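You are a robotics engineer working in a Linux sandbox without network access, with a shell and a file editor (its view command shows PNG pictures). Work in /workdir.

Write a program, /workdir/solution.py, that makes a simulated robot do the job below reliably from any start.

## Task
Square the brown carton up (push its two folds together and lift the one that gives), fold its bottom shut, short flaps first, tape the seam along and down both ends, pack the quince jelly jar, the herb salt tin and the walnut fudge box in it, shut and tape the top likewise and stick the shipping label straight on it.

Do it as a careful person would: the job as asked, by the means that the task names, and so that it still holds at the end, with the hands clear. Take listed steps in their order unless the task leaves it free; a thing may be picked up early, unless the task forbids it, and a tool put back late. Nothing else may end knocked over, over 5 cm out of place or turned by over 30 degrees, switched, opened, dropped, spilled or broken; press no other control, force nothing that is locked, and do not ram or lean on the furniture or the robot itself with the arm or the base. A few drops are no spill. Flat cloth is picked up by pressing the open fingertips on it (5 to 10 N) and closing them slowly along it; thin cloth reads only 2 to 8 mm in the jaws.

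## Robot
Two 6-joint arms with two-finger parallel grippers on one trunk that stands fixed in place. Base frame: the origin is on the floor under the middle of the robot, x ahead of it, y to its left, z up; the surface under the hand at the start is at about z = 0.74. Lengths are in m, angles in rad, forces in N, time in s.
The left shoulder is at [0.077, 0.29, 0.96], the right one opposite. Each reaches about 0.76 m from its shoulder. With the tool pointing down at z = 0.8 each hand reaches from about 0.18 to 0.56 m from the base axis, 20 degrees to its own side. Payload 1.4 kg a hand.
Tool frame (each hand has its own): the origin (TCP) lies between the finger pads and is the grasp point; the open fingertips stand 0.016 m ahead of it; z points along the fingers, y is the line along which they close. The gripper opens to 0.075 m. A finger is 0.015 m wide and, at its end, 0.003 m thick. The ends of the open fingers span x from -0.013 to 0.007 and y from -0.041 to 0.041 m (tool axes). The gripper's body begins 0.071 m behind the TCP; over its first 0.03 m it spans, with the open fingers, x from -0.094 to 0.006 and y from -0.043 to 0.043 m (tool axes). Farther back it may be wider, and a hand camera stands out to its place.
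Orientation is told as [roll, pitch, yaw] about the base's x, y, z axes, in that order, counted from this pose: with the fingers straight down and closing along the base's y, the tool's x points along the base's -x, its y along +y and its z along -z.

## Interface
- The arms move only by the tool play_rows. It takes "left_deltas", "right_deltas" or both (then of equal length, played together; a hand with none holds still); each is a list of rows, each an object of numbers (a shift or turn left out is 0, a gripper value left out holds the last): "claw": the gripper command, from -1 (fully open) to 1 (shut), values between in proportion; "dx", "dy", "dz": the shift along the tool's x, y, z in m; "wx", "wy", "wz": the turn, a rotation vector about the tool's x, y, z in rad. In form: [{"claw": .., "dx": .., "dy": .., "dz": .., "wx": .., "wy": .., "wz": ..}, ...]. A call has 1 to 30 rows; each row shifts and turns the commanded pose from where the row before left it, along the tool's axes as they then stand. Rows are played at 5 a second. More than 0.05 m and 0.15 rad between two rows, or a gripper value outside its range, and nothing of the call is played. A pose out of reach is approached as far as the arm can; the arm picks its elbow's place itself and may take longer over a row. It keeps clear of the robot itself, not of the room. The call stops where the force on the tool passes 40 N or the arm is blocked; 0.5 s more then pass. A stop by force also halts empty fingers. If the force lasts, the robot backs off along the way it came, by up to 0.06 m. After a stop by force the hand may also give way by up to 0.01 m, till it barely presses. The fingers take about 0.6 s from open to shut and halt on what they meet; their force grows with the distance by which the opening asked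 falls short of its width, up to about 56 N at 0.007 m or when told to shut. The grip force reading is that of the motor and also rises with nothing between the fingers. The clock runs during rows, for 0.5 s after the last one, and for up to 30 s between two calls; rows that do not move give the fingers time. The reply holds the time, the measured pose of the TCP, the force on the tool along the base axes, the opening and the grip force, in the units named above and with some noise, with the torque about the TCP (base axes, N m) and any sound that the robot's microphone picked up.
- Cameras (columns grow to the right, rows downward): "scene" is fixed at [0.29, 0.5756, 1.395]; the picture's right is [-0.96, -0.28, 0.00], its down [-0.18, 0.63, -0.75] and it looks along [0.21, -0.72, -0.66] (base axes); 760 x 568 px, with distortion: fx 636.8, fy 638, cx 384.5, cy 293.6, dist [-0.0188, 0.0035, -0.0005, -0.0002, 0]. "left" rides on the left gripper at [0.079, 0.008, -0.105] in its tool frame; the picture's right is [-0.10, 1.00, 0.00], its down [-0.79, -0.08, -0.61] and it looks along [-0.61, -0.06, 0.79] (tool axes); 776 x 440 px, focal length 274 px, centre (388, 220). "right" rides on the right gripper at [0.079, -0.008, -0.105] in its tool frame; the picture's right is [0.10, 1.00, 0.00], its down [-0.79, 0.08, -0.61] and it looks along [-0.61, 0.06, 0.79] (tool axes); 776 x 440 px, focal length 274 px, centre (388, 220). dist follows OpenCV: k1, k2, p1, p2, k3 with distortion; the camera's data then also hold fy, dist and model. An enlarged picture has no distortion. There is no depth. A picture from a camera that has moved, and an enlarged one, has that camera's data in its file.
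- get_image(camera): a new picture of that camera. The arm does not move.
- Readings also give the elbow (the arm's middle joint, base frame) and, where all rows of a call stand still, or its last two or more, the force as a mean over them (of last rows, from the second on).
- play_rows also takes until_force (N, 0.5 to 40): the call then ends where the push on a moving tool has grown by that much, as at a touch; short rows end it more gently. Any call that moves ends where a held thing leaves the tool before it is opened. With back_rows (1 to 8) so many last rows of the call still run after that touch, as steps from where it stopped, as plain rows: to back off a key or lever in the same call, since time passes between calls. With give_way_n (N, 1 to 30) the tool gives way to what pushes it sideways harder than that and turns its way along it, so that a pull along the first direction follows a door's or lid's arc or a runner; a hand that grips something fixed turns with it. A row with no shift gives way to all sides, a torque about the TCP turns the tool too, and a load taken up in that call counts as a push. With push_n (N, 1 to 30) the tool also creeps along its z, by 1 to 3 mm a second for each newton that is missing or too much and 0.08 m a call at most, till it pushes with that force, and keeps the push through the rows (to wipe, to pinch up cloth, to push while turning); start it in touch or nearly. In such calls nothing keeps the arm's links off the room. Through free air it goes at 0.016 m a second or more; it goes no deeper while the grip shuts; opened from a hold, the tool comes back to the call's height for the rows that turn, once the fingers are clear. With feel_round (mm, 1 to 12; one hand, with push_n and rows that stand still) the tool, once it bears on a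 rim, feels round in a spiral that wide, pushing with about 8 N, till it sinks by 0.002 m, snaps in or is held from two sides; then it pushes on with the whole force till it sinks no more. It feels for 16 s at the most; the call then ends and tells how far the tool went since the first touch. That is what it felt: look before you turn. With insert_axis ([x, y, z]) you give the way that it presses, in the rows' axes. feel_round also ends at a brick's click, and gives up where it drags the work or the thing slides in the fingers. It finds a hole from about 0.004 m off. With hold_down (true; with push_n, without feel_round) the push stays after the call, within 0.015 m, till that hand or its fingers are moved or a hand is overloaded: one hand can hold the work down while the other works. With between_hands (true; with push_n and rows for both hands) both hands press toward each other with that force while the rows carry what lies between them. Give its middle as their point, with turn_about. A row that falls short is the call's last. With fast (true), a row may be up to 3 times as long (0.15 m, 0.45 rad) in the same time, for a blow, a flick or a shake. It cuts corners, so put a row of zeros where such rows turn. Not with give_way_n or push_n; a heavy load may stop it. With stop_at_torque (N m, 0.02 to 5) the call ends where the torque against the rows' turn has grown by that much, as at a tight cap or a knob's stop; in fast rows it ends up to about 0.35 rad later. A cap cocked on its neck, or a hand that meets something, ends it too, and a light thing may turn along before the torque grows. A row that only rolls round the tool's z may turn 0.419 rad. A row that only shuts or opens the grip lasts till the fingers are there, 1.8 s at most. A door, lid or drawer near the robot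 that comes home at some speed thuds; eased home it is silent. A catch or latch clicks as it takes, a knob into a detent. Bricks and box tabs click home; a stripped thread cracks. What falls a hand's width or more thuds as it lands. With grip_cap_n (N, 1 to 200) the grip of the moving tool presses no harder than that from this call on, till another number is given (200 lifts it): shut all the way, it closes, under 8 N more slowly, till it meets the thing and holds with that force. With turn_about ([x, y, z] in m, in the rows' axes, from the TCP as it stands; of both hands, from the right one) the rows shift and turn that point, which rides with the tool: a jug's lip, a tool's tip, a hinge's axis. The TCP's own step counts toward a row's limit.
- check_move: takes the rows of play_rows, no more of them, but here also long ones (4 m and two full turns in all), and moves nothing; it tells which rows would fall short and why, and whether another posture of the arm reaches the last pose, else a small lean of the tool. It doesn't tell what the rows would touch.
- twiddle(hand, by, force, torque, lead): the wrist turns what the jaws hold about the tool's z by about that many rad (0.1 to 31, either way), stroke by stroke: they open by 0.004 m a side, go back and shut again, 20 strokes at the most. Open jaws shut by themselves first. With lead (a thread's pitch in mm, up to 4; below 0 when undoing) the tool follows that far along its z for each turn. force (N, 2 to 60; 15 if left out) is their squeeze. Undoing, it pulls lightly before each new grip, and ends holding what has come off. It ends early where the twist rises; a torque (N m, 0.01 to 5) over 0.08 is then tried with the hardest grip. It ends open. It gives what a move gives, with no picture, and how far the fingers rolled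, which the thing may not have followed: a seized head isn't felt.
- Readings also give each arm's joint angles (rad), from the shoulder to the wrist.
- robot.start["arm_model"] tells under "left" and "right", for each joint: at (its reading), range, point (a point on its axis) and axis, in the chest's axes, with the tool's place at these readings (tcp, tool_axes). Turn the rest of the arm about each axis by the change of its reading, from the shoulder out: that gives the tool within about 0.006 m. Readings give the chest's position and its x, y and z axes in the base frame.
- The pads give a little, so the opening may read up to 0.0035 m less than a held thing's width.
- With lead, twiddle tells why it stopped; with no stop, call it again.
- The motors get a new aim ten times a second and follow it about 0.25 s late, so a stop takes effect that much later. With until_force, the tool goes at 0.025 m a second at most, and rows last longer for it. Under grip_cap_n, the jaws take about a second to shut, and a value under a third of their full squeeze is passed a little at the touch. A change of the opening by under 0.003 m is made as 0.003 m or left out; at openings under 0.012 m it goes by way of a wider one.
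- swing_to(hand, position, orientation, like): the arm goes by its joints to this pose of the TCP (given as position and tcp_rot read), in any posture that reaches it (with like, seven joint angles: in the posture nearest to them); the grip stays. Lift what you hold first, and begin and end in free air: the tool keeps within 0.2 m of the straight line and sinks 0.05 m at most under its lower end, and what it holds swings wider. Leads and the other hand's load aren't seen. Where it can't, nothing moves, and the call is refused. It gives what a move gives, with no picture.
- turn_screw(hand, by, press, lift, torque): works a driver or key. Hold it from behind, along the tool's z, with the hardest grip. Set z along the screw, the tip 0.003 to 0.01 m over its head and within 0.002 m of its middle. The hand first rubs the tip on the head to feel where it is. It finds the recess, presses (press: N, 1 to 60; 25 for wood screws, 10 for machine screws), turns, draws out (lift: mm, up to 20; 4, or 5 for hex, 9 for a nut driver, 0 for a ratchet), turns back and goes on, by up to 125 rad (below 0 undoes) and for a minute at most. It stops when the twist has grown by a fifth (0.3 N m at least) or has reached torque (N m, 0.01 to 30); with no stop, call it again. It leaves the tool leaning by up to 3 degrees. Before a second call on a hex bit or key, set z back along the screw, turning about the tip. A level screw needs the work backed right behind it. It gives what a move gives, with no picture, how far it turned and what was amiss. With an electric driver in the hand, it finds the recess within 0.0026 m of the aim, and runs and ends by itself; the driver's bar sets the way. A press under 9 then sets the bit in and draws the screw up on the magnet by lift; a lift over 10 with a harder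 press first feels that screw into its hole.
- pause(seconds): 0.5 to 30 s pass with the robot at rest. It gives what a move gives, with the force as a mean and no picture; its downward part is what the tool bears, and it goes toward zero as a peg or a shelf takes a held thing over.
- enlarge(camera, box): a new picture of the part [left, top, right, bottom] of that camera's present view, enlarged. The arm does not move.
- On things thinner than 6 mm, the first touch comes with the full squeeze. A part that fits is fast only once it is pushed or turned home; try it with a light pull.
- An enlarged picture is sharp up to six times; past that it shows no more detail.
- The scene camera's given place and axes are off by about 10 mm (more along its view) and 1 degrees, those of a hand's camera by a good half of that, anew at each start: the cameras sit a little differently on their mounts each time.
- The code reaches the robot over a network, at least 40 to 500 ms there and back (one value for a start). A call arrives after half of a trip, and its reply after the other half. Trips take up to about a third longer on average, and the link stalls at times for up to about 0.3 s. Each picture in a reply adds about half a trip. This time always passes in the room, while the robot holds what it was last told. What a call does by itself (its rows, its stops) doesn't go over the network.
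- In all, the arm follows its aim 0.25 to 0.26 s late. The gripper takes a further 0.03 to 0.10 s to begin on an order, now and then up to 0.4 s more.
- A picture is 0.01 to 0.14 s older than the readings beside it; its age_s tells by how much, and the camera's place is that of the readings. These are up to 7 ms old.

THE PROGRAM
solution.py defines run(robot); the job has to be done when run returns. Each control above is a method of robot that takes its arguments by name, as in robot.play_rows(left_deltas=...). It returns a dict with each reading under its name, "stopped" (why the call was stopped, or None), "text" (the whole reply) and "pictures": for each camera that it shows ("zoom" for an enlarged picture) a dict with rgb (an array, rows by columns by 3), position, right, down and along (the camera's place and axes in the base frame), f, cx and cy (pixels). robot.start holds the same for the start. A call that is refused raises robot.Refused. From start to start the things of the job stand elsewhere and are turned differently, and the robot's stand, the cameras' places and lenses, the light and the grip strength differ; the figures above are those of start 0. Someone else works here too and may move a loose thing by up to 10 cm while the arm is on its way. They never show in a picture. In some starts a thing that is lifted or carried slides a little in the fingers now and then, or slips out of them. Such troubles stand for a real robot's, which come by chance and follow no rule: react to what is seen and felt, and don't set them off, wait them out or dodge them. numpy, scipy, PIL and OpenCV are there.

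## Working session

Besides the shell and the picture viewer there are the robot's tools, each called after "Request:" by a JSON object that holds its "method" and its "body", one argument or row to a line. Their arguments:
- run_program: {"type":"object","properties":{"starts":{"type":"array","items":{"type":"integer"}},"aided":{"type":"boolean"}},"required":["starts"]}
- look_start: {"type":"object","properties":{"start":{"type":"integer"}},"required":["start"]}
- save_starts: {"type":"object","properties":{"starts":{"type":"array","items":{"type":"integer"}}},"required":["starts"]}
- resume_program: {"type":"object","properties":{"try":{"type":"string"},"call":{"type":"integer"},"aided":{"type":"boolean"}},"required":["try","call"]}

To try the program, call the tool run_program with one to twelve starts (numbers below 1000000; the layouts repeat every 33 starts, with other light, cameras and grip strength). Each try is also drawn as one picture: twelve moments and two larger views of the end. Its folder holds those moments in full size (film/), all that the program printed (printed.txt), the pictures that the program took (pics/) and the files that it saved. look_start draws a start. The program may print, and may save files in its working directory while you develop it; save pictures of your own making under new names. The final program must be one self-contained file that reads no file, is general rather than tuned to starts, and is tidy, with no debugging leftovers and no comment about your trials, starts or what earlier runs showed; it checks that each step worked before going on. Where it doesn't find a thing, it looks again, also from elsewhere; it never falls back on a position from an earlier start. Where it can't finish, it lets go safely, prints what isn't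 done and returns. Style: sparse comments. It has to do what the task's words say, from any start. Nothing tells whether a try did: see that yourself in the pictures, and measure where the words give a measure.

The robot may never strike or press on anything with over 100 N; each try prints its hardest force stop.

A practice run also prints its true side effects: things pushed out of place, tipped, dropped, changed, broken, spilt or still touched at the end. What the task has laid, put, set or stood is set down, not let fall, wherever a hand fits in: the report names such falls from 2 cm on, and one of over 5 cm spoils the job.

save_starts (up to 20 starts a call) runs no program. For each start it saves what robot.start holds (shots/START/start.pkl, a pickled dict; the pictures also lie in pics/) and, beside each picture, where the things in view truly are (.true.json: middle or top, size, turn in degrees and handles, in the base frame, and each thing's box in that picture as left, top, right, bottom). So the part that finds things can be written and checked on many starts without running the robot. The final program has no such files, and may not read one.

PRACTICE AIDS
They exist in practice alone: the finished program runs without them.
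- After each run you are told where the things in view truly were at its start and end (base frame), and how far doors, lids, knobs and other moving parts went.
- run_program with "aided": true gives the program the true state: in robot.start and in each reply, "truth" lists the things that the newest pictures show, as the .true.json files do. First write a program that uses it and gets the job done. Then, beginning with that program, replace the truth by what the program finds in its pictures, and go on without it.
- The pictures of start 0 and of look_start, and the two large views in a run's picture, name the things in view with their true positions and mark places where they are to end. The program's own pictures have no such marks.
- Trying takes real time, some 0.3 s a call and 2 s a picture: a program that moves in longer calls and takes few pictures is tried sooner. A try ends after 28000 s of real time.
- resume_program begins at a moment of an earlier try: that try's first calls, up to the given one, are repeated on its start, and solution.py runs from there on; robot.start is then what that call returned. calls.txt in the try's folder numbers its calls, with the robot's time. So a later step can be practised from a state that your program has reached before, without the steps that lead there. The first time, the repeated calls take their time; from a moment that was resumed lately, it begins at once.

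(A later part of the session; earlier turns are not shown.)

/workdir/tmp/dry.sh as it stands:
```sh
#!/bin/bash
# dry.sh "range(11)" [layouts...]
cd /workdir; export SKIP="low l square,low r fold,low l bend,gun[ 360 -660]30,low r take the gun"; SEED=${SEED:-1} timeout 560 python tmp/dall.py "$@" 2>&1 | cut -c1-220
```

```bash
cd /workdir && cat src/h_carton.py
```

```text
# ---------------------------------------------------------------- squaring up and moving the carton

SPOT = {False: (0.439, -0.176, rad(135)), True: (0.485, -0.203, rad(133))}
SQUARED, TURNED = (0.42, -0.156, rad(124)), (0.425, -0.18, rad(112))
PAD = np.array([.003, -OPEN / 2, .011])
EDGE = EY * (CREASE['front'] + FLAP)
SPLAY = rad(-18)


def beyond_tips(width):
    points = hand_points(width)
    return points[points[:, 2] < -0.012]


def touch_options(point, R, *turns):
    options, cost = variants(R, *turns)
    return pose(options, -options @ point), cost


def on_fold(angle, out=0.0, up=0.0):
    """Where a pad lies on the right wall, next to the fold that gives, in the carton's frame."""
    lean = rad(np.interp(angle, [50, 100], [40, 22]))
    W = Carton(np.eye(4), rad(angle)).wall('right')[0]
    point = apply(W, [np.interp(angle, [15, 50], [.1415, .1285]), -.072, -CARD]) + [out, 0, up]
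    return pose(axes([-np.sin(lean), 0, -np.cos(lean)], -EY), point)


def on_strip(y, z):
    return shift([.022, y, z])


@cache
def pin_options():
    """Ways to pin the lower flap with which the upper flaps swing past the hand, and their costs."""
    pins, cost = touch_options(TIP, axes([.4, .7, -1], -EX), (EX, 4), ([0, .85, .53], 18), (EZ, 12))
    P = apply(shift([.025, -.124, .005]) @ pins, beyond_tips(0))
    flaps = [Carton(np.eye(4), rad(angle)).solids()[str(flap)] for angle in range(20, 104, 2) for flap in (BACK, SHORTS[1])]
    free = np.min([distance(flap, P) for flap in flaps], (0, 2)) > 0.0035
    return pins[free], cost[free]


def plan_opening(rig, C):
    """How the left hand pins the lower flap and the right one lifts the fold, and the merit of that."""
    solids, (pins, cost) = rig.solids(without=rig.movable), pin_options()
    strip, push = C @ on_strip(-.117, .004), C[:3, :3] @ [0, 2, -8]
    stages = [(strip, solids, push), (C @ on_strip(-.145, .03), solids)]
    k, merit = rig['left'].best_of(pins, stages, beyond_tips(0), cost)
    if merit < 0.1:
        return None, None, merit
    solids.update(rig['left'].solids(strip @ pins[k], 0, push))
    pads, cost = touch_options(PAD, np.eye(3), (EY, 55), (EZ, 14), (EX, 7))
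    stages = [(C @ on_fold(*p), solids) for p in ((2, .01, .035), (2, .014), (18,), (50,), (48, .02, .04), (103,))]
    j, other = rig['right'].best_of(pads, stages, beyond_tips(OPEN), cost)
    return pins[k], pads[j], min(merit, other)


def plan_slide(rig, C, D):
    """The two hands' poses against the flat carton's folds, in its frame, and their merit."""
    holds, merit = {}, 1
    for hand, x in (('left', -.111), ('right', .256)):
        options, cost = touch_options(TIP, axes([-SIDE[hand] * .25, 0, -1], -EY), (EY, 10), (EX, 45), (EZ, 20))
        stages = [(T @ shift([x + SIDE[hand] * .008, 0, up]), rig.solids(None, rig.movable, flat=Carton(T, FLAT).solids()))
                  for T, up in ((C, .04), (C, 0), (D, 0))]
        k, own = rig[hand].best_of(options, stages, beyond_tips(0), cost, 0.015)
        holds[hand], merit = shift([x, 0, .002]) @ options[k], min(merit, own)
    return holds, merit


def flat_goal(rig):
    """The nearest place for the flat carton at which it can be opened and stood up."""
    C = rig.carton.frame
    x, y, turn = grid(np.arange(-2, 5) * .025, np.arange(-4, 2) * .03, rad([-30, -20, -10, 0, 10, 20]))
    costs = np.hypot(np.hypot(x, y), turn * 0.25) * 3
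    rim = shell([-.11, -.127, .005], [.255, .127, .005], .03)
    best = (-9, None)
    for k in np.argsort(costs):
        D = shift([x[k], y[k], 0]) @ C @ shift(EX * .07) @ pose(rz(turn[k])) @ shift(-EX * .07)
        worth = 0.6 if costs[k] else 1
        if best[0] >= min(worth - costs[k], 0.35):
            break
        if costs[k] and (rig.on_table(apply(D, [[.022, -.14, 0], [.26, -.072, 0]])).min() < 0.005 or
                         rig.room(apply(D, rim), rig.movable).min() < 0.02):
            continue
        merit = plan_opening(rig, D)[2]
        if merit > max(0.1, best[0] + costs[k]):
            merit = min(merit, plan_standing(rig, Carton(D, rad(45)))[0], plan_slide(rig, C, D)[1] if costs[k] else 1)
        if merit > 0.1:
            best = max(best, (min(merit, worth) - costs[k], D), key=lambda pair: pair[0])
    need(best[1] is not None, 'the flat carton lies out of reach')
    return best[1]


def slide_flat(rig, D):
    C = rig.carton.frame
    holds, merit = plan_slide(rig, C, D)
    need(merit > 0.1, 'the flat carton cannot be slid')

    def both(T, out=0.0, up=0.0):
        return {hand: T @ shift([SIDE[hand] * out, 0, up]) @ holds[hand] for hand in HANDS}

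    def squeeze(T, force, down):
        return {hand: T[:3, :3] @ [-SIDE[hand] * force, 0, -down] for hand in HANDS}

    rig.travel(**both(C, .01, .04), jaws=dict.fromkeys(HANDS, 0))
    C = rig.confirm(0.015).frame
    rig.settle(*HANDS)
    rig.expect(*(Carton(D, angle) for angle in sorted({FLAT, rig.carton.angle})))
    rig.move(**both(C, .01), step=.015, pushes=squeeze(C, 0, 1.5))
    for hand in HANDS:
        holds[hand] = raised(holds[hand], rig[hand].now()[2, 3] - rig[hand].aim[2, 3])
    rig.move(**both(C), step=.005, pushes=squeeze(C, 3.5, 1.5))
    rig.press(**squeeze(C, 3.5, .7))  # pressed down harder, the fingertips would jam on the table
    rig.debug('squeezed')
    rig.move(**both(D), step=.01, turn=.03, pushes=squeeze(D, 3.5, .7))
    rig.debug('slid')
    rig.move(**both(D, .01), step=.01, pushes=squeeze(D, 0, 0))
    rig.move(**both(D, .01, .05))
    rig.review()


def pin_flap(rig, c, pin):
    """Sets the left fingertips on the strip of the lower flap that the upper one leaves bare."""
    C, ajar = c.frame, c.angle > rad(5)
    y, too_far, lowest = -.1225 if ajar else -.127, 0.0, 0.0035
    for _ in range(8):
        rig.move(left=C @ on_strip(y - .008, .02) @ pin, pushes={'left': 0 * EZ}, step=.015)
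        rig.move(left=[C @ on_strip(y - .001, .011) @ pin, C @ on_strip(y, .004) @ pin], step=.005)
        rig.press(left=C[:3, :3] @ [0, 1, -3])
        T = rig['left'].now()
        miss = 0 if ajar else short_of_flap(rig.view('left'), C, apply(T, FINGER_ENDS.mean(0))) - 0.0034
        rig.debug(f'pin {y:.4f} {miss:.4f}')
        height = apply(inv(C) @ T, TIP)[2]
        lowest = min(lowest, height)
        if height > lowest + 0.0055:  # on top of the upper flap
            too_far, y = y, y - np.clip(-0.7 * miss, 0.002, 0.01)
        elif abs(miss) < 0.002 or (miss < 0.0042 and too_far - y < 0.0026):
            rig.press(left=C[:3, :3] @ [0, 3, -8])
            return
        else:
            y = min(y + np.clip(0.7 * miss, -0.008, 0.008), too_far - 0.002 if miss < 0.0042 else 0)
    raise Failed('the lower flap cannot be pinned')


def open_up(rig):
    """Pins the lower flap, pushes the right fold toward the left one and lifts it till the walls give."""
    c, first = rig.carton, np.degrees(rig.carton.angle)
    pin, pad, merit = plan_opening(rig, c.frame)
    need(merit > 0.1, 'the flat carton lies out of reach')
    rig['right'].point = PAD
    rig.travel(left=c.frame @ on_strip(-.145, .035) @ pin, right=c.frame @ on_fold(first, .01, .035) @ pad,
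               jaws={'left': 0, 'right': OPEN})
    C = rig.confirm(0.015).frame
    pin_flap(rig, rig.carton, pin)
    pinned_at = rig['left'].now()

    def fold(places, step, push=(0, 0, 0)):
        rig.move(right=[C @ on_fold(*np.atleast_1d(place)) @ pad for place in places], step=step, turn=.1,
                 pushes={'right': C[:3, :3] @ push})

    rig.expect(*(Carton(C, angle) for angle in (rad(45), FLAT, rad(10), rad(25))))
    fold([(first, .016, .015)], .01)
    rig.settle('right')
    fold([(first, .014)], .01, (0, 0, -2.5 * (first < 5)))
    fold([(first, .002)], .005, (-3.5, -.7, -2))
    rig.debug('touch')
    angle = first
    for last in [stop for stop in (18, 36, 58, 103) if stop > first + 5]:
        fold(np.arange(angle + 1, last + 1), *((.008, (-4, -.8, 1)) if angle == first else (.02, (-1.5, -.7, 0))))
        rig.debug(f"{last} {gap(rig['left'].now(), pinned_at)[0]:.4f} {gap(rig['right'].now(), rig['right'].aim)[0]:.4f}")
        angle = last
        held = gap(rig['left'].now(), pinned_at)[0] < 0.011 and gap(rig['right'].now(), rig['right'].aim)[0] < 0.024
        if not held:
            break
    rest = 48 if held and angle > 90 else first
    fold([*((t, .004) for t in np.linspace(angle * 0.92, rest, 7)), (rest, .025, .01), (rest, .025, .05)], .025)
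    rig.debug('eased')
    rig.press(left=0 * EZ)
    rig.move(left=C @ on_strip(-.155, .04) @ pin)
    rig.debug('unpinned')
    rig['right'].point = TIP
    rig.believe(rig.outcomes[0])
    rig.travel(left=REST['left'])
    rig.review()


def slanted(slant, side):
    """The tool's axes with the jaws astride a flap, coming in over its free edge at a slant."""
    z = np.c_[np.sin(rad(slant)), -np.cos(rad(slant)), 0 * slant]
    y = side[:, None] * EZ
    return np.stack([np.cross(y, z), y, z], -1)


def pinches(slants, places, depth):
    """Ways to take a flap by its faces, in the flap's frame, with the slant and the place of each."""
    slant, place, side = grid(slants, places, (-1, 1))
    tips = np.c_[place, 0 * place + FLAP - depth, 0 * place]
    holds = pose(slanted(slant, side), tips) @ shift(-TIP)
    card = apply(inv(holds), shell([-.1, 0, 0], [.1, FLAP, 0], .01))
    free = np.min([distance(solid, card) for solid in palm_solids(np.eye(4), -.066)], (0, 2)) > 0.006
    return holds[free], slant[free], place[free]


def pinched(rig, *hands):
    need(min(rig[hand].width for hand in hands) > 0.0008, 'a flap is not between the fingers')


def tilted(E, degrees):
    """The carton's frame when it is tilted about the far edge of its lowest flap, which lies at E."""
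    return E @ pose(rx(-rad(degrees))) @ shift(-EDGE)


def astride(F, degrees, aside):
    """A flap's frame, tipped outward about its free edge and shifted to its outer side."""
    return F @ shift(EY * FLAP) @ pose(rx(-rad(degrees))) @ shift([0, -FLAP, -aside])


def rising(c, lift, askew):
    """The states of the half-open carton on its way from lying to standing at the work spot."""
    goal = standing(*np.add(SPOT[False], [0, 0, rad(askew)]), c.angle)
    first, last = c.frame @ shift(EDGE), goal.frame @ shift(EDGE) @ pose(rx(np.pi / 2))
    way = [(0, 34, 0, .5), (.05, 38, .6, 1), (.25, 45, 1, 1), (.5, 52, 1, 1), (.75, 62, 1, 1), (1, 72, .5, 1),
           (1, 78, 0, .5), (1, 90, 0, .1)]
    return [c.but(tilted(raised(between(first, last, t), up * lift), tilt), flaps={BACK: SPLAY * hanging})
            for t, tilt, up, hanging in way]


def before_flap(c, pitch):
    return shift(EZ * .015 - c.frame[:3, 1] * .035) @ astride(c.flap(*BACK), pitch, .022)


def plan_standing(rig, c, askews=(0,)):
    """The merit of the right hand's best hold on the upper long flap, that hold, its pitch, and the carton's way."""
    holds, slant, place = pinches(range(-56, 57, 8), (-.06, -.03, 0, .03, .06), 0.035)
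    around, best = rig.solids(without=rig.movable), (-9, None, None, None)
    for askew, lift, pitch in zip(*grid(askews, (.03, .06, .09), (40, 52))):
        way, extra = rising(c, lift, askew), lift + 0.005 * (pitch + askew) - 0.23
        stages = [(T, {**around, **s.solids([BACK])})
                  for T, s in ((before_flap(c, pitch), c), *((s.flap(*BACK), s) for s in way))]
        k, merit = rig['right'].best_of(holds, stages, hand_points(.02), abs(place) * 2 + abs(slant) * .002)
        merit = min(merit, rig.room(np.vstack([s.points() for s in way]), rig.movable).min() / 0.025)
        best = max(best, (merit - extra, holds[k], pitch, way), key=lambda plan: plan[0])
        if merit > 0.7:
            break
    return best


def stand_up(rig):
    """The right hand takes the half-open carton by its upper long flap and stands it bottom up."""
    c = rig.carton
    merit, H, pitch, way = plan_standing(rig, c, (0, 20, 40))
    need(merit > -0.1, 'the right hand finds no way to stand the carton up')
    A = astride(c.flap(*BACK), pitch, .022) @ H
    rig.travel(right=before_flap(c, pitch) @ H, jaws={'right': OPEN})
    rig.confirm()
    rig.expect(way[-1], c)
    rig.move(right=A, step=.015)
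    skews = np.linspace(pitch, 0, 7)
    widths = 0.035 * np.sin(rad(skews)) + 0.004
    path = [astride(c.but(tilted(c.frame @ shift(EDGE), .7 * (pitch - skew))).flap(*BACK, -rad(.3 * (pitch - skew))),
                    skew, (width - 0.004) / 2) @ H for skew, width in zip(skews, widths)]
    rig.play({'right': [between(A, path[0], .5), path[0], path[0], *path, path[-1], path[-1]]},
             {'right': [widths[0] + .004] * 3 + [*widths[1:-1], 0]})
    pinched(rig, 'right')
    poses = [s.flap(*BACK) @ H for s in way]
    for part in (poses[1:6], poses[6:]):
        rig.move(right=part, step=.022)
    rig.settle('right', tries=1)
    rig.debug('stood')
    rig.grip('right', [.01, .03, .05], 5)
    rig.debug('let go')
    rig.move(right=raised(poses[-1], 0.012) @ shift(-EZ * 0.06))
    rig.review()


def square_up(rig, most=152):
    """Both hands take a long flap and push the two sharp folds together, past square, so that it stays square."""
    c, flaps = rig.carton, {'right': BACK, 'left': FRONT}
    holds, slant, place = pinches(range(-48, 49, 8), (-.06, -.03, 0, .03, .06), 0.035)

    def sheared(angle, up=0.006):
        s = standing(*SQUARED, rad(angle))
        return s.but(raised(s.frame, up), flaps=dict.fromkeys(flaps.values(), SPLAY))

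    states = [c.but(raised(c.frame, 0.006), flaps=dict.fromkeys(flaps.values(), SPLAY)), sheared(95), sheared(most)]
    H = {}
    for hand, flap in flaps.items():
        stages = []
        for s, out in ((states[0], .04), *((s, 0) for s in states)):
            other = rig['right'].solids(s.flap(*BACK) @ H['right'], .02) if H else {}
            stages.append((s.flap(*flap) @ shift(EY * out), {**rig.solids(carton=s.solids([flap])), **other}))
        H[hand] = holds[rig[hand].select('square the carton', holds, stages, hand_points(.02),
                                         abs(place) * 2 + abs(slant) * .002)]

    def both(states):
        return {hand: [s.flap(*flap) @ H[hand] for s in states] for hand, flap in flaps.items()}

    A = {hand: astride(c.flap(*flap), np.degrees(c.flaps.get(flap, 0) - SPLAY), 0) @ H[hand]
         for hand, flap in flaps.items()}
    rig.travel(**{hand: T @ shift(-EZ * .055) for hand, T in A.items()}, jaws=dict.fromkeys(HANDS, .06))
    rig.confirm(0.012)
    rig.expect(standing(*SQUARED, rad(88)).folded(-6, -6))
    rig.move(**A, step=.02)
    rig.together(both([states[0].but(c.frame)]), jaws=dict.fromkeys(HANDS, 0))
    rig.press(2, left=0 * EZ)
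    pinched(rig, *HANDS)
    rig.together(both([states[0], *map(sheared, np.linspace(np.degrees(c.angle) + 10, most, 11))]), .02)
    rig.call('pause', seconds=4)
    rig.debug('sheared')
    rig.together(both([*map(sheared, np.linspace(most, 88, 6)), sheared(88, 0)]), .02)
    rig.play({hand: [rig[hand].aim] * 3 for hand in HANDS}, dict.fromkeys(HANDS, .05))
    rig.move(**{hand: raised(rig[hand].aim, .012) @ shift(-EZ * .075) for hand in HANDS})
    rig.review()


def turn_over(rig):
    """Two fingertips lift the carton by its ends and roll it toward its heavy, shut side."""
    c, lid = rig.carton, rig.carton.lid()
    first = lid[2, 2] > 0.5
    pivot = apply(lid, [0, 0, -.079])
    start, end = planar(*pivot[:2], heading(lid[:3, 0]), pivot[2]), planar(*TURNED, .821)
    top = .9 if first else .865
    way = [(0, pivot[2], 0, 0), (.15, (pivot[2] + top) / 2 + .005, 10, 10), (.5, top, 36, 36), (1, top - .01, 65, 65),
           (1, end[2, 3], 65, 90)]
    frames = [between(start, end, t) for t, *_ in way]
    frames = [raised(P, z - P[2, 3]) for P, (_, z, *_) in zip(frames, way)]
    H = {}
    for hand in HANDS:
        inward = EX * SIDE[hand]
        F = shift(-inward * (LONG / 2 + CARD))
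        stages = [(start @ shift(-inward * .02) @ F, rig.solids())]
        for P, (*_, turn, roll) in zip(frames, way):
            T = P @ pose(rx(rad(turn))) @ F
            body = c.but(P @ pose(rx(rad(roll))) @ inv(start) @ c.frame).solids()
            stages.append((T, rig.solids(carton=body), P[:3, :3] @ inward * 7))
        H[hand] = F @ rig[hand].choose('turn the carton over', stages,
                                       lambda R: 0.3 * np.abs(np.arccos(R[..., 2] @ inward) - rad(55)))

    def both(P, turn, out=0.0):
        return {hand: P @ pose(rx(rad(turn)), -EX * SIDE[hand] * out) @ H[hand] for hand in HANDS}

    def squeeze(P, force, up=0.0):
        return {hand: P[:3, 0] * SIDE[hand] * force + EZ * up for hand in HANDS}

    rig.travel(**both(start, 0, .02), jaws=dict.fromkeys(HANDS, 0))
    rig.confirm()
    on_side, shut = (c.but(end @ pose(rx(rad(roll))) @ inv(start) @ c.frame) for roll in (90 * first, 0))
    rig.expect(standing(*TURNED, upright=True), on_side.resting(), shut.resting())
    rig.move(**both(start, 0, .004), step=.01)
    rig.settle(*HANDS)
    rig.move(**both(start, 0), step=.005, pushes=squeeze(start, 7))
    for P, (*_, turn, roll) in zip(frames[1:], way[1:]):
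        rig.together(both(P, turn), .015, .09, pushes=squeeze(P, 7, .6 * (roll < 90)))
        rig.debug(f'turn {roll}')
    rig.press(**squeeze(end, 0))
    rig.move(**both(end, 65, .03), step=.012)
    rig.things['carton'] = {**rig.outcomes[0].solids(), 'side': box(end, [-.11, -.11, -.1], [.11, .11, .075])}
    rig.travel(**REST)
    rig.review()


def turned_over(rig):
    """Whether the carton stands upright. Its outline is the same either way up, so the tape has to tell."""
    c = rig.carton
    if abs(c.frame[2, 1]) > 0.7:
        place = (*c.middle()[:2], heading(c.frame[:3, 0]), c.angle)
        bottom_up = standing(*place).folded(90, 90, 90)
        cover = tape_cover(rig.views, bottom_up.lid(), np.arange(-.08, .081, .01))
        if np.isfinite(cover) and c.upright() == (cover > 0.5):
            rig.believe(bottom_up if cover > 0.5 else standing(*place, True))
    return rig.carton.upright()


def at_spot(c, spot, within=0.014, degrees=4.5):
    x, y, yaw = spot
    return np.linalg.norm(c.middle()[:2] - [x, y]) < within and abs(wrap(heading(c.frame[:3, 0]) - yaw)) < rad(degrees)


def lead(rig, flaps, way):
    """A hand takes one of these upright flaps from above, and by it leads the carton through the given states."""
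    c, plans = rig.carton, []
    holds, slant, place = pinches(range(-80, 81, 8), (-.07, -.04, -.02, 0, .02, .04, .07), .03)
    cost = abs(slant) * .003 + abs(place) * 3
    for hand, flap in (('right', BACK), ('right', FRONT), ('left', FRONT), ('left', BACK)):
        if flap in flaps:
            stages = [(raised(s.flap(*flap), up), rig.solids(carton=s.solids([flap])))
                      for s, up in ((c, .045), *((s, 0) for s in (c, *way)), (way[-1], .045))]
            k, merit = rig[hand].best_of(holds, stages, hand_points(.04), cost)
            plans.append((min(merit, 0.4), hand, [s.flap(*flap) @ holds[k] for s in (c, *way)]))
    merit, hand, path = max(plans, key=lambda plan: plan[0])
    need(merit > 0.1, 'no hand finds a way to take the carton by a flap')
    rig.travel(**{other_of(hand): REST[other_of(hand)]})
    rig.travel(**{hand: raised(path[0], 0.045)}, jaws={hand: 0.05})
    rig.confirm(0.012)
    rig.expect(way[-1])
    rig.move(**{hand: path[0]}, step=0.02)
    rig.settle(hand)
    rig.grip(hand, [.03, .015, .005, 0], 5)
    pinched(rig, hand)
    rig.move(**{hand: path[1:]}, step=0.015, turn=0.07)
    rig.settle(hand)
    rig.grip(hand, 0.04, 4)
    rig.move(**{hand: raised(path[-1], 0.045)})
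    rig.review()


def shift_carton(rig, spot):
    c = rig.carton
    goal = standing(*spot, c.angle, c.upright()).frame
    lead(rig, (FRONT, BACK), [c.but(raised(between(c.frame, goal, t), 0.003 * (t < 1))) for t in (.2, .8, 1)])


def splay(rig, flap):
    """Bends a long flap outward, off the way of the short ones."""
    lead(rig, [flap], [rig.carton.but(flaps={flap: rad(angle)}) for angle in (-12, -24, -6)])
```

```bash
cd /workdir && cat solution.py && tmp/dry.sh "range(11)" 0 4 10 | tail -30
```

```text
import sys; sys.path.insert(0,'/workdir/dev')
from lab import *
def run(robot): start(robot,range(11))
0 (18s,756s): off [ 2 -2] [0 3]; gun[ 360 -660]10; box[390   0]; jar[410 -20]; tin[410 -20]; CLOSE sweep 276 {'l:sheet ': 1}
4 (21s,809s): off [0 0] [0 2]; gun[ 380 -700]10; jar[550 100]; box[370 180]; slide[-13   1]-10; box[370 -20]; jar[370 -20]; tin[370 -20]
10 (20s,746s): off [ 0 -2] [4 0]; gun[ 380 -660]30; jar[330 220]; slide[62 -3]-10; jar[310 -20]; tin[310 -20]
```

Request:
{"method": "run_program", "body": {
  "starts": [168,179,175,181,183,185,167,169,170,176,182,187],
  "aided": true
}}

```text
start 168: the program ran to its end; ended at 951 s after 612 calls; force stops 0; side effects: none; picture: runs/097_start168/film.png
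truly, at the start (base frame, m): brown carton middle [0.445, -0.167, 0.742], turned -90.0 degrees; quince jelly jar middle [0.446, 0.01, 0.777], turned -90.0 degrees; brown carton inside top [0.398, -0.167, 0.816], turned -90.0 degrees; herb salt tin middle [0.446, 0.11, 0.77], turned -90.0 degrees; walnut fudge box middle [0.317, 0.093, 0.758], turned 64.0 degrees; shipping label middle [0.559, 0.05, 0.815], turned -90.0 degrees; brown carton left bottom flap middle [0.359, -0.135, 0.748], turned to 0.0 degrees (shut 90.0, open 0.0); brown carton front bottom flap middle [0.355, -0.167, 0.742], turned to 0.0 degrees (shut 90.0, open 0.0); brown carton left wall middle [0.445, -0.135, 0.748], turned to 2.0 degrees (shut 90.0, open 0.0); brown carton back bottom flap middle [0.355, -0.312, 0.751], turned to 0.0 degrees (shut 90.0, open 0.0); brown carton right bottom flap middle [0.359, -0.345, 0.744], turned to -0.0 degrees (shut 90.0, open 0.0); brown carton back wall middle [0.445, -0.312, 0.751], turned to 178.0 degrees (shut 90.0, open 0.0); brown carton left top flap middle [0.532, -0.135, 0.748], turned to 0.0 degrees (shut 90.0, open 0.0); brown carton front top flap middle [0.536, -0.167, 0.742], turned to 0.0 degrees (shut 90.0, open 0.0); brown carton right wall middle [0.445, -0.345, 0.744], turned to 2.0 degrees (shut 90.0, open 0.0); brown carton back top flap middle [0.535, -0.312, 0.751], turned to 0.0 degrees (shut 90.0, open 0.0)
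truly, at the end (base frame, m): brown carton middle [0.428, -0.255, 0.795], turned 132.0 degrees; shipping label middle [0.512, -0.185, 0.85], turned -140.0 degrees; brown carton front top flap middle [0.456, -0.23, 0.848], turned to 90.2 degrees (shut 90.0, open 0.0); brown carton right top flap middle [0.435, -0.151, 0.844], turned to 90.0 degrees (shut 90.0, open 0.0); brown carton right wall middle [0.41, -0.124, 0.795], turned to 88.0 degrees (shut 90.0, open 0.0); brown carton back top flap middle [0.508, -0.176, 0.848], turned to 90.3 degrees (shut 90.0, open 0.0); brown carton left top flap middle [0.528, -0.255, 0.844], turned to 90.0 degrees (shut 90.0, open 0.0); brown carton front bottom flap middle [0.456, -0.23, 0.742], turned to 90.0 degrees (shut 90.0, open 0.0); brown carton back wall middle [0.535, -0.151, 0.795], turned to 92.0 degrees (shut 90.0, open 0.0); brown carton left wall middle [0.554, -0.282, 0.795], turned to 88.0 degrees (shut 90.0, open 0.0)
truly, parts that move: brown carton left bottom flap turns from 90 (shut) to 0 (open) degrees: 0 at the start, 0 to 143.4 on the way, 89.7 at the end; brown carton front bottom flap turns from 90 (shut) to 0 (open) degrees: 0 at the start, -18 to 90.3 on the way, 90 at the end; brown carton left wall turns from 90 (shut) to 0 (open) degrees: 2 at the start, 2 to 135 on the way, 88 at the end; brown carton back bottom flap turns from 90 (shut) to 0 (open) degrees: 0 at the start, -16.6 to 90.3 on the way, 90 at the end; brown carton right bottom flap turns from 90 (shut) to 0 (open) degrees: -0 at the start, -0 to 146.9 on the way, 89.7 at the end; brown carton back wall turns from 90 (shut) to 0 (open) degrees: 178 at the start, 45 to 178 on the way, 92 at the end; brown carton left top flap turns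 from 90 (shut) to 0 (open) degrees: 0 at the start, -1.4 to 148.3 on the way, 90 at the end; brown carton front top flap turns from 90 (shut) to 0 (open) degrees: 0 at the start, -1.2 to 90.3 on the way, 90.2 at the end

start 179: the program ran to its end; ended at 961 s after 658 calls; force stops 0; side effects: none; picture: runs/097_start179/film.png
truly, at the start (base frame, m): brown carton middle [0.438, -0.075, 0.742], turned -79.0 degrees; quince jelly jar middle [0.455, 0.098, 0.777], turned -113.0 degrees; brown carton inside top [0.391, -0.083, 0.816], turned -79.0 degrees; herb salt tin middle [0.482, 0.192, 0.77], turned -78.0 degrees; walnut fudge box middle [0.341, 0.183, 0.758], turned -23.0 degrees; shipping label middle [0.593, 0.167, 0.815], turned -99.0 degrees; brown carton left bottom flap middle [0.347, -0.059, 0.748], turned to 0.0 degrees (shut 90.0, open 0.0); brown carton front bottom flap middle [0.349, -0.091, 0.742], turned to 0.0 degrees (shut 90.0, open 0.0); brown carton back bottom flap middle [0.376, -0.234, 0.751], turned to 0.0 degrees (shut 90.0, open 0.0); brown carton left wall middle [0.431, -0.043, 0.748], turned to 2.0 degrees (shut 90.0, open 0.0); brown carton right bottom flap middle [0.386, -0.265, 0.744], turned to -0.0 degrees (shut 90.0, open 0.0); brown carton back wall middle [0.464, -0.217, 0.751], turned to 178.0 degrees (shut 90.0, open 0.0); brown carton right wall middle [0.471, -0.249, 0.744], turned to 2.0 degrees (shut 90.0, open 0.0); brown carton left top flap middle [0.516, -0.026, 0.748], turned to 0.0 degrees (shut 90.0, open 0.0); brown carton front top flap middle [0.526, -0.058, 0.742], turned to 0.0 degrees (shut 90.0, open 0.0); brown carton back top flap middle [0.553, -0.2, 0.751], turned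 to 0.0 degrees (shut 90.0, open 0.0)
truly, at the end (base frame, m): brown carton middle [0.428, -0.253, 0.795], turned 133.0 degrees; shipping label middle [0.508, -0.177, 0.85], turned -139.0 degrees; brown carton front top flap middle [0.455, -0.228, 0.848], turned to 90.2 degrees (shut 90.0, open 0.0); brown carton right top flap middle [0.435, -0.149, 0.844], turned to 90.0 degrees (shut 90.0, open 0.0); brown carton right wall middle [0.409, -0.123, 0.795], turned to 88.0 degrees (shut 90.0, open 0.0); brown carton back top flap middle [0.507, -0.174, 0.848], turned to 90.3 degrees (shut 90.0, open 0.0); brown carton left top flap middle [0.528, -0.254, 0.844], turned to 90.0 degrees (shut 90.0, open 0.0); brown carton front bottom flap middle [0.455, -0.228, 0.742], turned to 90.0 degrees (shut 90.0, open 0.0); brown carton back wall middle [0.534, -0.149, 0.795], turned to 92.0 degrees (shut 90.0, open 0.0); brown carton left wall middle [0.553, -0.28, 0.795], turned to 88.0 degrees (shut 90.0, open 0.0); red tape gun middle [0.464, -0.445, 0.769], turned -17.0 degrees
truly, parts that move: brown carton left bottom flap turns from 90 (shut) to 0 (open) degrees: 0 at the start, -0.1 to 146.5 on the way, 89.7 at the end; brown carton front bottom flap turns from 90 (shut) to 0 (open) degrees: 0 at the start, -19.3 to 90.3 on the way, 90 at the end; brown carton back bottom flap turns from 90 (shut) to 0 (open) degrees: 0 at the start, -14.1 to 90.3 on the way, 90 at the end; brown carton left wall turns from 90 (shut) to 0 (open) degrees: 2 at the start, 2 to 135 on the way, 88 at the end; brown carton right bottom flap turns from 90 (shut) to 0 (open) degrees: -0 at the start, -0.1 to 140.3 on the way, 89.7 at the end; brown carton back wall turns from 90 (shut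) to 0 (open) degrees: 178 at the start, 45 to 178 on the way, 92 at the end; brown carton right wall turns from 90 (shut) to 0 (open) degrees: 2 at the start, 2 to 135 on the way, 88 at the end; brown carton left top flap turns from 90 (shut) to 0 (open) degrees: 0 at the start, -1.5 to 146.7 on the way, 90 at the end

start 175: the program ran to its end; ended at 628 s after 419 calls; force stops 0; side effects: none; picture: runs/097_start175/film.png
truly, at the start (base frame, m): brown carton middle [0.39, -0.141, 0.742], turned -98.0 degrees; quince jelly jar middle [0.41, 0.042, 0.777], turned -102.0 degrees; brown carton inside top [0.343, -0.134, 0.816], turned -98.0 degrees; herb salt tin middle [0.431, 0.174, 0.77], turned -73.0 degrees; walnut fudge box middle [0.298, 0.104, 0.758], turned -179.0 degrees; shipping label middle [0.543, 0.11, 0.815], turned -110.0 degrees; brown carton front bottom flap middle [0.301, -0.129, 0.742], turned to 0.0 degrees (shut 90.0, open 0.0); brown carton left bottom flap middle [0.309, -0.097, 0.748], turned to 0.0 degrees (shut 90.0, open 0.0); brown carton back bottom flap middle [0.281, -0.272, 0.751], turned to 0.0 degrees (shut 90.0, open 0.0); brown carton left wall middle [0.394, -0.108, 0.748], turned to 2.0 degrees (shut 90.0, open 0.0); brown carton right bottom flap middle [0.28, -0.305, 0.744], turned to -0.0 degrees (shut 90.0, open 0.0); brown carton back wall middle [0.37, -0.284, 0.751], turned to 178.0 degrees (shut 90.0, open 0.0); brown carton right wall middle [0.366, -0.317, 0.744], turned to 2.0 degrees (shut 90.0, open 0.0); brown carton left top flap middle [0.48, -0.12, 0.748], turned to 0.0 degrees (shut 90.0, open 0.0); brown carton front top flap middle [0.479, -0.153, 0.742], turned to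 0.0 degrees (shut 90.0, open 0.0); brown carton back top flap middle [0.459, -0.297, 0.751], turned to 0.0 degrees (shut 90.0, open 0.0)
truly, at the end (base frame, m): brown carton middle [0.454, -0.172, 0.742], turned 112.0 degrees; quince jelly jar middle [0.329, 0.205, 0.777], turned -82.0 degrees; herb salt tin middle [0.431, 0.174, 0.77], turned -73.0 degrees; walnut fudge box middle [0.298, 0.104, 0.758], turned -179.0 degrees; shipping label middle [0.543, 0.11, 0.815], turned -110.0 degrees; brown carton back top flap middle [0.368, -0.2, 0.89], turned to 0.8 degrees (shut 90.0, open 0.0); brown carton back wall middle [0.451, -0.166, 0.89], turned to 92.6 degrees (shut 90.0, open 0.0); brown carton left top flap middle [0.413, -0.301, 0.816], turned to -0.9 degrees (shut 90.0, open 0.0); brown carton right top flap middle [0.333, -0.103, 0.816], turned to 0.9 degrees (shut 90.0, open 0.0); brown carton back bottom flap middle [0.501, -0.147, 0.853], turned to 90.1 degrees (shut 90.0, open 0.0); brown carton left wall middle [0.493, -0.269, 0.816], turned to 87.4 degrees (shut 90.0, open 0.0); brown carton right wall middle [0.413, -0.07, 0.816], turned to 87.4 degrees (shut 90.0, open 0.0); brown carton front top flap middle [0.37, -0.206, 0.742], turned to 0.4 degrees (shut 90.0, open 0.0); brown carton front bottom flap middle [0.503, -0.153, 0.779], turned to 90.0 degrees (shut 90.0, open 0.0)
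truly, parts that move: brown carton front bottom flap turns from 90 (shut) to 0 (open) degrees: 0 at the start, -11.4 to 90.1 on the way, 90 at the end; brown carton left bottom flap turns from 90 (shut) to 0 (open) degrees: 0 at the start, 0 to 142.2 on the way, 89.9 at the end; brown carton back bottom flap turns from 90 (shut) to 0 (open) degrees: 0 at the start, -26 to 90.3 on the way, 90.1 at the end; brown carton left wall turns from 90 (shut) to 0 (open) degrees: 2 at the start, 2 to 135 on the way, 87.4 at the end; brown carton right bottom flap turns from 90 (shut) to 0 (open) degrees: -0 at the start, -0 to 141.2 on the way, 89.9 at the end; brown carton back wall turns from 90 (shut) to 0 (open) degrees: 178 at the start, 45 to 178 on the way, 92.6 at the end; brown carton right wall turns from 90 (shut) to 0 (open) degrees: 2 at the start, 2 to 135 on the way, 87.4 at the end; brown carton left top flap turns from 90 (shut) to 0 (open) degrees: 0 at the start, -1.4 to 0 on the way, -0.9 at the end

start 181: the program ran to its end; ended at 662 s after 403 calls; force stops 0; side effects: none; picture: runs/097_start181/film.png
truly, at the start (base frame, m): brown carton middle [0.504, -0.198, 0.742], turned -99.0 degrees; quince jelly jar middle [0.449, 0.02, 0.777], turned -95.0 degrees; brown carton inside top [0.458, -0.191, 0.816], turned -99.0 degrees; herb salt tin middle [0.415, 0.137, 0.77], turned -98.0 degrees; walnut fudge box middle [0.325, 0.097, 0.758], turned 109.0 degrees; shipping label middle [0.553, 0.039, 0.815], turned -109.0 degrees; brown carton front bottom flap middle [0.415, -0.185, 0.742], turned to 0.0 degrees (shut 90.0, open 0.0); brown carton left bottom flap middle [0.424, -0.153, 0.748], turned to 0.0 degrees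 (shut 90.0, open 0.0); brown carton back bottom flap middle [0.394, -0.328, 0.751], turned to 0.0 degrees (shut 90.0, open 0.0); brown carton right bottom flap middle [0.393, -0.361, 0.744], turned to -0.0 degrees (shut 90.0, open 0.0); brown carton left wall middle [0.509, -0.166, 0.748], turned to 2.0 degrees (shut 90.0, open 0.0); brown carton back wall middle [0.483, -0.342, 0.751], turned to 178.0 degrees (shut 90.0, open 0.0); brown carton right wall middle [0.478, -0.374, 0.744], turned to 2.0 degrees (shut 90.0, open 0.0); brown carton left top flap middle [0.594, -0.179, 0.748], turned to 0.0 degrees (shut 90.0, open 0.0); brown carton front top flap middle [0.593, -0.212, 0.742], turned to 0.0 degrees (shut 90.0, open 0.0); brown carton back top flap middle [0.572, -0.355, 0.751], turned to 0.0 degrees (shut 90.0, open 0.0)
truly, at the end (base frame, m): brown carton middle [0.422, -0.312, 0.795], turned 163.0 degrees; quince jelly jar middle [0.51, 0.158, 0.777], turned -96.0 degrees; herb salt tin middle [0.415, 0.139, 0.77], turned -97.0 degrees; walnut fudge box middle [0.325, 0.097, 0.758], turned 109.0 degrees; shipping label middle [0.553, 0.039, 0.815], turned -109.0 degrees; brown carton right top flap middle [0.341, -0.209, 0.881], turned to 1.4 degrees (shut 90.0, open 0.0); brown carton front top flap middle [0.423, -0.311, 0.885], turned to 0.8 degrees (shut 90.0, open 0.0); brown carton back top flap middle [0.462, -0.169, 0.885], turned to 1.0 degrees (shut 90.0, open 0.0); brown carton right wall middle [0.34, -0.209, 0.795], turned to 88.2 degrees (shut 90.0, open 0.0); brown carton left top flap middle [0.544, -0.271, 0.881], turned to 0.3 degrees (shut 90.0, open 0.0); brown carton back wall middle [0.462, -0.168, 0.795], turned to 91.8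 degrees (shut 90.0, open 0.0); brown carton front bottom flap middle [0.433, -0.276, 0.742], turned to 90.3 degrees (shut 90.0, open 0.0); brown carton left wall middle [0.544, -0.271, 0.795], turned to 88.2 degrees (shut 90.0, open 0.0); brown carton left bottom flap middle [0.509, -0.261, 0.746], turned to 90.0 degrees (shut 90.0, open 0.0)
truly, parts that move: brown carton front bottom flap turns from 90 (shut) to 0 (open) degrees: 0 at the start, -17.3 to 90.3 on the way, 90.3 at the end; brown carton left bottom flap turns from 90 (shut) to 0 (open) degrees: 0 at the start, 0 to 144.8 on the way, 90 at the end; brown carton back bottom flap turns from 90 (shut) to 0 (open) degrees: 0 at the start, -16.2 to 90.4 on the way, 90.3 at the end; brown carton right bottom flap turns from 90 (shut) to 0 (open) degrees: -0 at the start, -0 to 145.8 on the way, 90 at the end; brown carton left wall turns from 90 (shut) to 0 (open) degrees: 2 at the start, 2 to 135 on the way, 88.2 at the end; brown carton back wall turns from 90 (shut) to 0 (open) degrees: 178 at the start, 45 to 178 on the way, 91.8 at the end; brown carton right wall turns from 90 (shut) to 0 (open) degrees: 2 at the start, 2 to 135 on the way, 88.2 at the end; brown carton left top flap turns from 90 (shut) to 0 (open) degrees: 0 at the start, -1.4 to 0.3 on the way, 0.3 at the end

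start 183: the program ran to its end; ended at 1212 s after 702 calls; force stops 0; side effects: none; picture: runs/097_start183/film.png
truly, at the start (base frame, m): brown carton middle [0.413, -0.213, 0.742], turned -83.0 degrees; quince jelly jar middle [0.396, 0.01, 0.777], turned -90.0 degrees; brown carton inside top [0.367, -0.219, 0.816], turned -83.0 degrees; herb salt tin middle [0.423, 0.139, 0.77], turned -85.0 degrees; walnut fudge box middle [0.293, 0.052, 0.758], turned 30.0 degrees; shipping label middle [0.496, 0.036, 0.815], turned -111.0 degrees; brown carton front bottom flap middle [0.324, -0.224, 0.742], turned to 0.0 degrees (shut 90.0, open 0.0); brown carton left bottom flap middle [0.324, -0.191, 0.748], turned to 0.0 degrees (shut 90.0, open 0.0); brown carton back bottom flap middle [0.341, -0.368, 0.751], turned to 0.0 degrees (shut 90.0, open 0.0); brown carton left wall middle [0.41, -0.181, 0.748], turned to 2.0 degrees (shut 90.0, open 0.0); brown carton back wall middle [0.431, -0.357, 0.751], turned to 178.0 degrees (shut 90.0, open 0.0); brown carton left top flap middle [0.495, -0.171, 0.748], turned to 0.0 degrees (shut 90.0, open 0.0); brown carton front top flap middle [0.503, -0.203, 0.742], turned to 0.0 degrees (shut 90.0, open 0.0); brown carton back top flap middle [0.52, -0.346, 0.751], turned to 0.0 degrees (shut 90.0, open 0.0); red tape gun middle [0.425, -0.533, 0.769], turned -3.0 degrees; label stand middle [0.524, 0.026, 0.777], turned -111.0 degrees
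truly, at the end (base frame, m): brown carton middle [0.43, -0.254, 0.795], turned 132.0 degrees; shipping label middle [0.517, -0.176, 0.85], turned -141.0 degrees; brown carton front top flap middle [0.458, -0.229, 0.848], turned to 90.2 degrees (shut 90.0, open 0.0); brown carton right top flap middle [0.438, -0.151, 0.844], turned to 90.0 degrees (shut 90.0, open 0.0); brown carton right wall middle [0.413, -0.124, 0.795], turned to 89.0 degrees (shut 90.0, open 0.0); brown carton back top flap middle [0.512, -0.177, 0.848], turned to 90.3 degrees (shut 90.0, open 0.0); brown carton left top flap middle [0.531, -0.255, 0.844], turned to 90.0 degrees (shut 90.0, open 0.0); brown carton front bottom flap middle [0.458, -0.229, 0.742], turned to 90.0 degrees (shut 90.0, open 0.0); brown carton left wall middle [0.556, -0.283, 0.795], turned to 89.0 degrees (shut 90.0, open 0.0); brown carton back wall middle [0.539, -0.153, 0.795], turned to 91.0 degrees (shut 90.0, open 0.0)
truly, parts that move: brown carton front bottom flap turns from 90 (shut) to 0 (open) degrees: 0 at the start, -15.5 to 90.3 on the way, 90 at the end; brown carton left bottom flap turns from 90 (shut) to 0 (open) degrees: 0 at the start, 0 to 143.9 on the way, 89.7 at the end; brown carton back bottom flap turns from 90 (shut) to 0 (open) degrees: 0 at the start, -17.6 to 90.4 on the way, 90 at the end; brown carton left wall turns from 90 (shut) to 0 (open) degrees: 2 at the start, 2 to 135 on the way, 89 at the end; brown carton back wall turns from 90 (shut) to 0 (open) degrees: 178 at the start, 45 to 178 on the way, 91 at the end; brown carton left top flap turns from 90 (shut) to 0 (open) degrees: 0 at the start, -1 to 136.6 on the way, 90 at the end; brown carton front top flap turns from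 90 (shut) to 0 (open) degrees: 0 at the start, -3.6 to 90.3 on the way, 90.2 at the end; brown carton back top flap turns from 90 (shut) to 0 (open) degrees: 0 at the start, -0.2 to 90.3 on the way, 90.3 at the end

start 185: the program ran to its end; ended at 1000 s after 651 calls; force stops 0; side effects: none; picture: runs/097_start185/film.png
truly, at the start (base frame, m): brown carton middle [0.427, -0.097, 0.742], turned -85.0 degrees; quince jelly jar middle [0.446, 0.132, 0.777], turned -101.0 degrees; brown carton inside top [0.38, -0.101, 0.816], turned -85.0 degrees; herb salt tin middle [0.439, 0.212, 0.77], turned -90.0 degrees; walnut fudge box middle [0.337, 0.16, 0.758], turned 11.0 degrees; shipping label middle [0.553, 0.185, 0.815], turned -118.0 degrees; brown carton left bottom flap middle [0.338, -0.072, 0.748], turned to 0.0 degrees (shut 90.0, open 0.0); brown carton front bottom flap middle [0.337, -0.105, 0.742], turned to 0.0 degrees (shut 90.0, open 0.0); brown carton back bottom flap middle [0.35, -0.25, 0.751], turned to 0.0 degrees (shut 90.0, open 0.0); brown carton left wall middle [0.424, -0.065, 0.748], turned to 2.0 degrees (shut 90.0, open 0.0); brown carton right bottom flap middle [0.357, -0.282, 0.744], turned to -0.0 degrees (shut 90.0, open 0.0); brown carton back wall middle [0.44, -0.242, 0.751], turned to 178.0 degrees (shut 90.0, open 0.0); brown carton right wall middle [0.442, -0.274, 0.744], turned to 2.0 degrees (shut 90.0, open 0.0); brown carton left top flap middle [0.51, -0.057, 0.748], turned to 0.0 degrees (shut 90.0, open 0.0); brown carton front top flap middle [0.516, -0.089, 0.742], turned to 0.0 degrees (shut 90.0, open 0.0); brown carton back top flap middle [0.529, -0.234, 0.751], turned to 0.0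 degrees (shut 90.0, open 0.0)
truly, at the end (base frame, m): brown carton middle [0.432, -0.254, 0.795], turned 131.0 degrees; shipping label middle [0.515, -0.183, 0.85], turned -141.0 degrees; brown carton front top flap middle [0.459, -0.23, 0.848], turned to 90.2 degrees (shut 90.0, open 0.0); brown carton right top flap middle [0.44, -0.15, 0.844], turned to 89.9 degrees (shut 90.0, open 0.0); brown carton right wall middle [0.415, -0.123, 0.795], turned to 88.2 degrees (shut 90.0, open 0.0); brown carton back top flap middle [0.513, -0.177, 0.848], turned to 90.1 degrees (shut 90.0, open 0.0); brown carton left top flap middle [0.532, -0.256, 0.844], turned to 89.9 degrees (shut 90.0, open 0.0); brown carton front bottom flap middle [0.459, -0.23, 0.742], turned to 90.0 degrees (shut 90.0, open 0.0); brown carton left wall middle [0.557, -0.283, 0.795], turned to 88.2 degrees (shut 90.0, open 0.0); brown carton back wall middle [0.54, -0.152, 0.795], turned to 91.8 degrees (shut 90.0, open 0.0)
truly, parts that move: brown carton left bottom flap turns from 90 (shut) to 0 (open) degrees: 0 at the start, 0 to 143.9 on the way, 89.7 at the end; brown carton front bottom flap turns from 90 (shut) to 0 (open) degrees: 0 at the start, -17 to 90.3 on the way, 90 at the end; brown carton back bottom flap turns from 90 (shut) to 0 (open) degrees: 0 at the start, -18.1 to 90.4 on the way, 90 at the end; brown carton left wall turns from 90 (shut) to 0 (open) degrees: 2 at the start, 2 to 135 on the way, 88.2 at the end; brown carton right bottom flap turns from 90 (shut) to 0 (open) degrees: -0 at the start, -0.1 to 143.2 on the way, 89.7 at the end; brown carton back wall turns from 90 (shut) to 0 (open) degrees: 178 at the start, 45 to 178 on the way, 91.8 at the end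; brown carton right wall turns from 90 (shut) to 0 (open) degrees: 2 at the start, 2 to 135 on the way, 88.2 at the end; brown carton left top flap turns from 90 (shut) to 0 (open) degrees: 0 at the start, -1.5 to 145.5 on the way, 89.9 at the end

start 167: the program ran to its end; ended at 1164 s after 660 calls; force stops 0; side effects: none; picture: runs/097_start167/film.png
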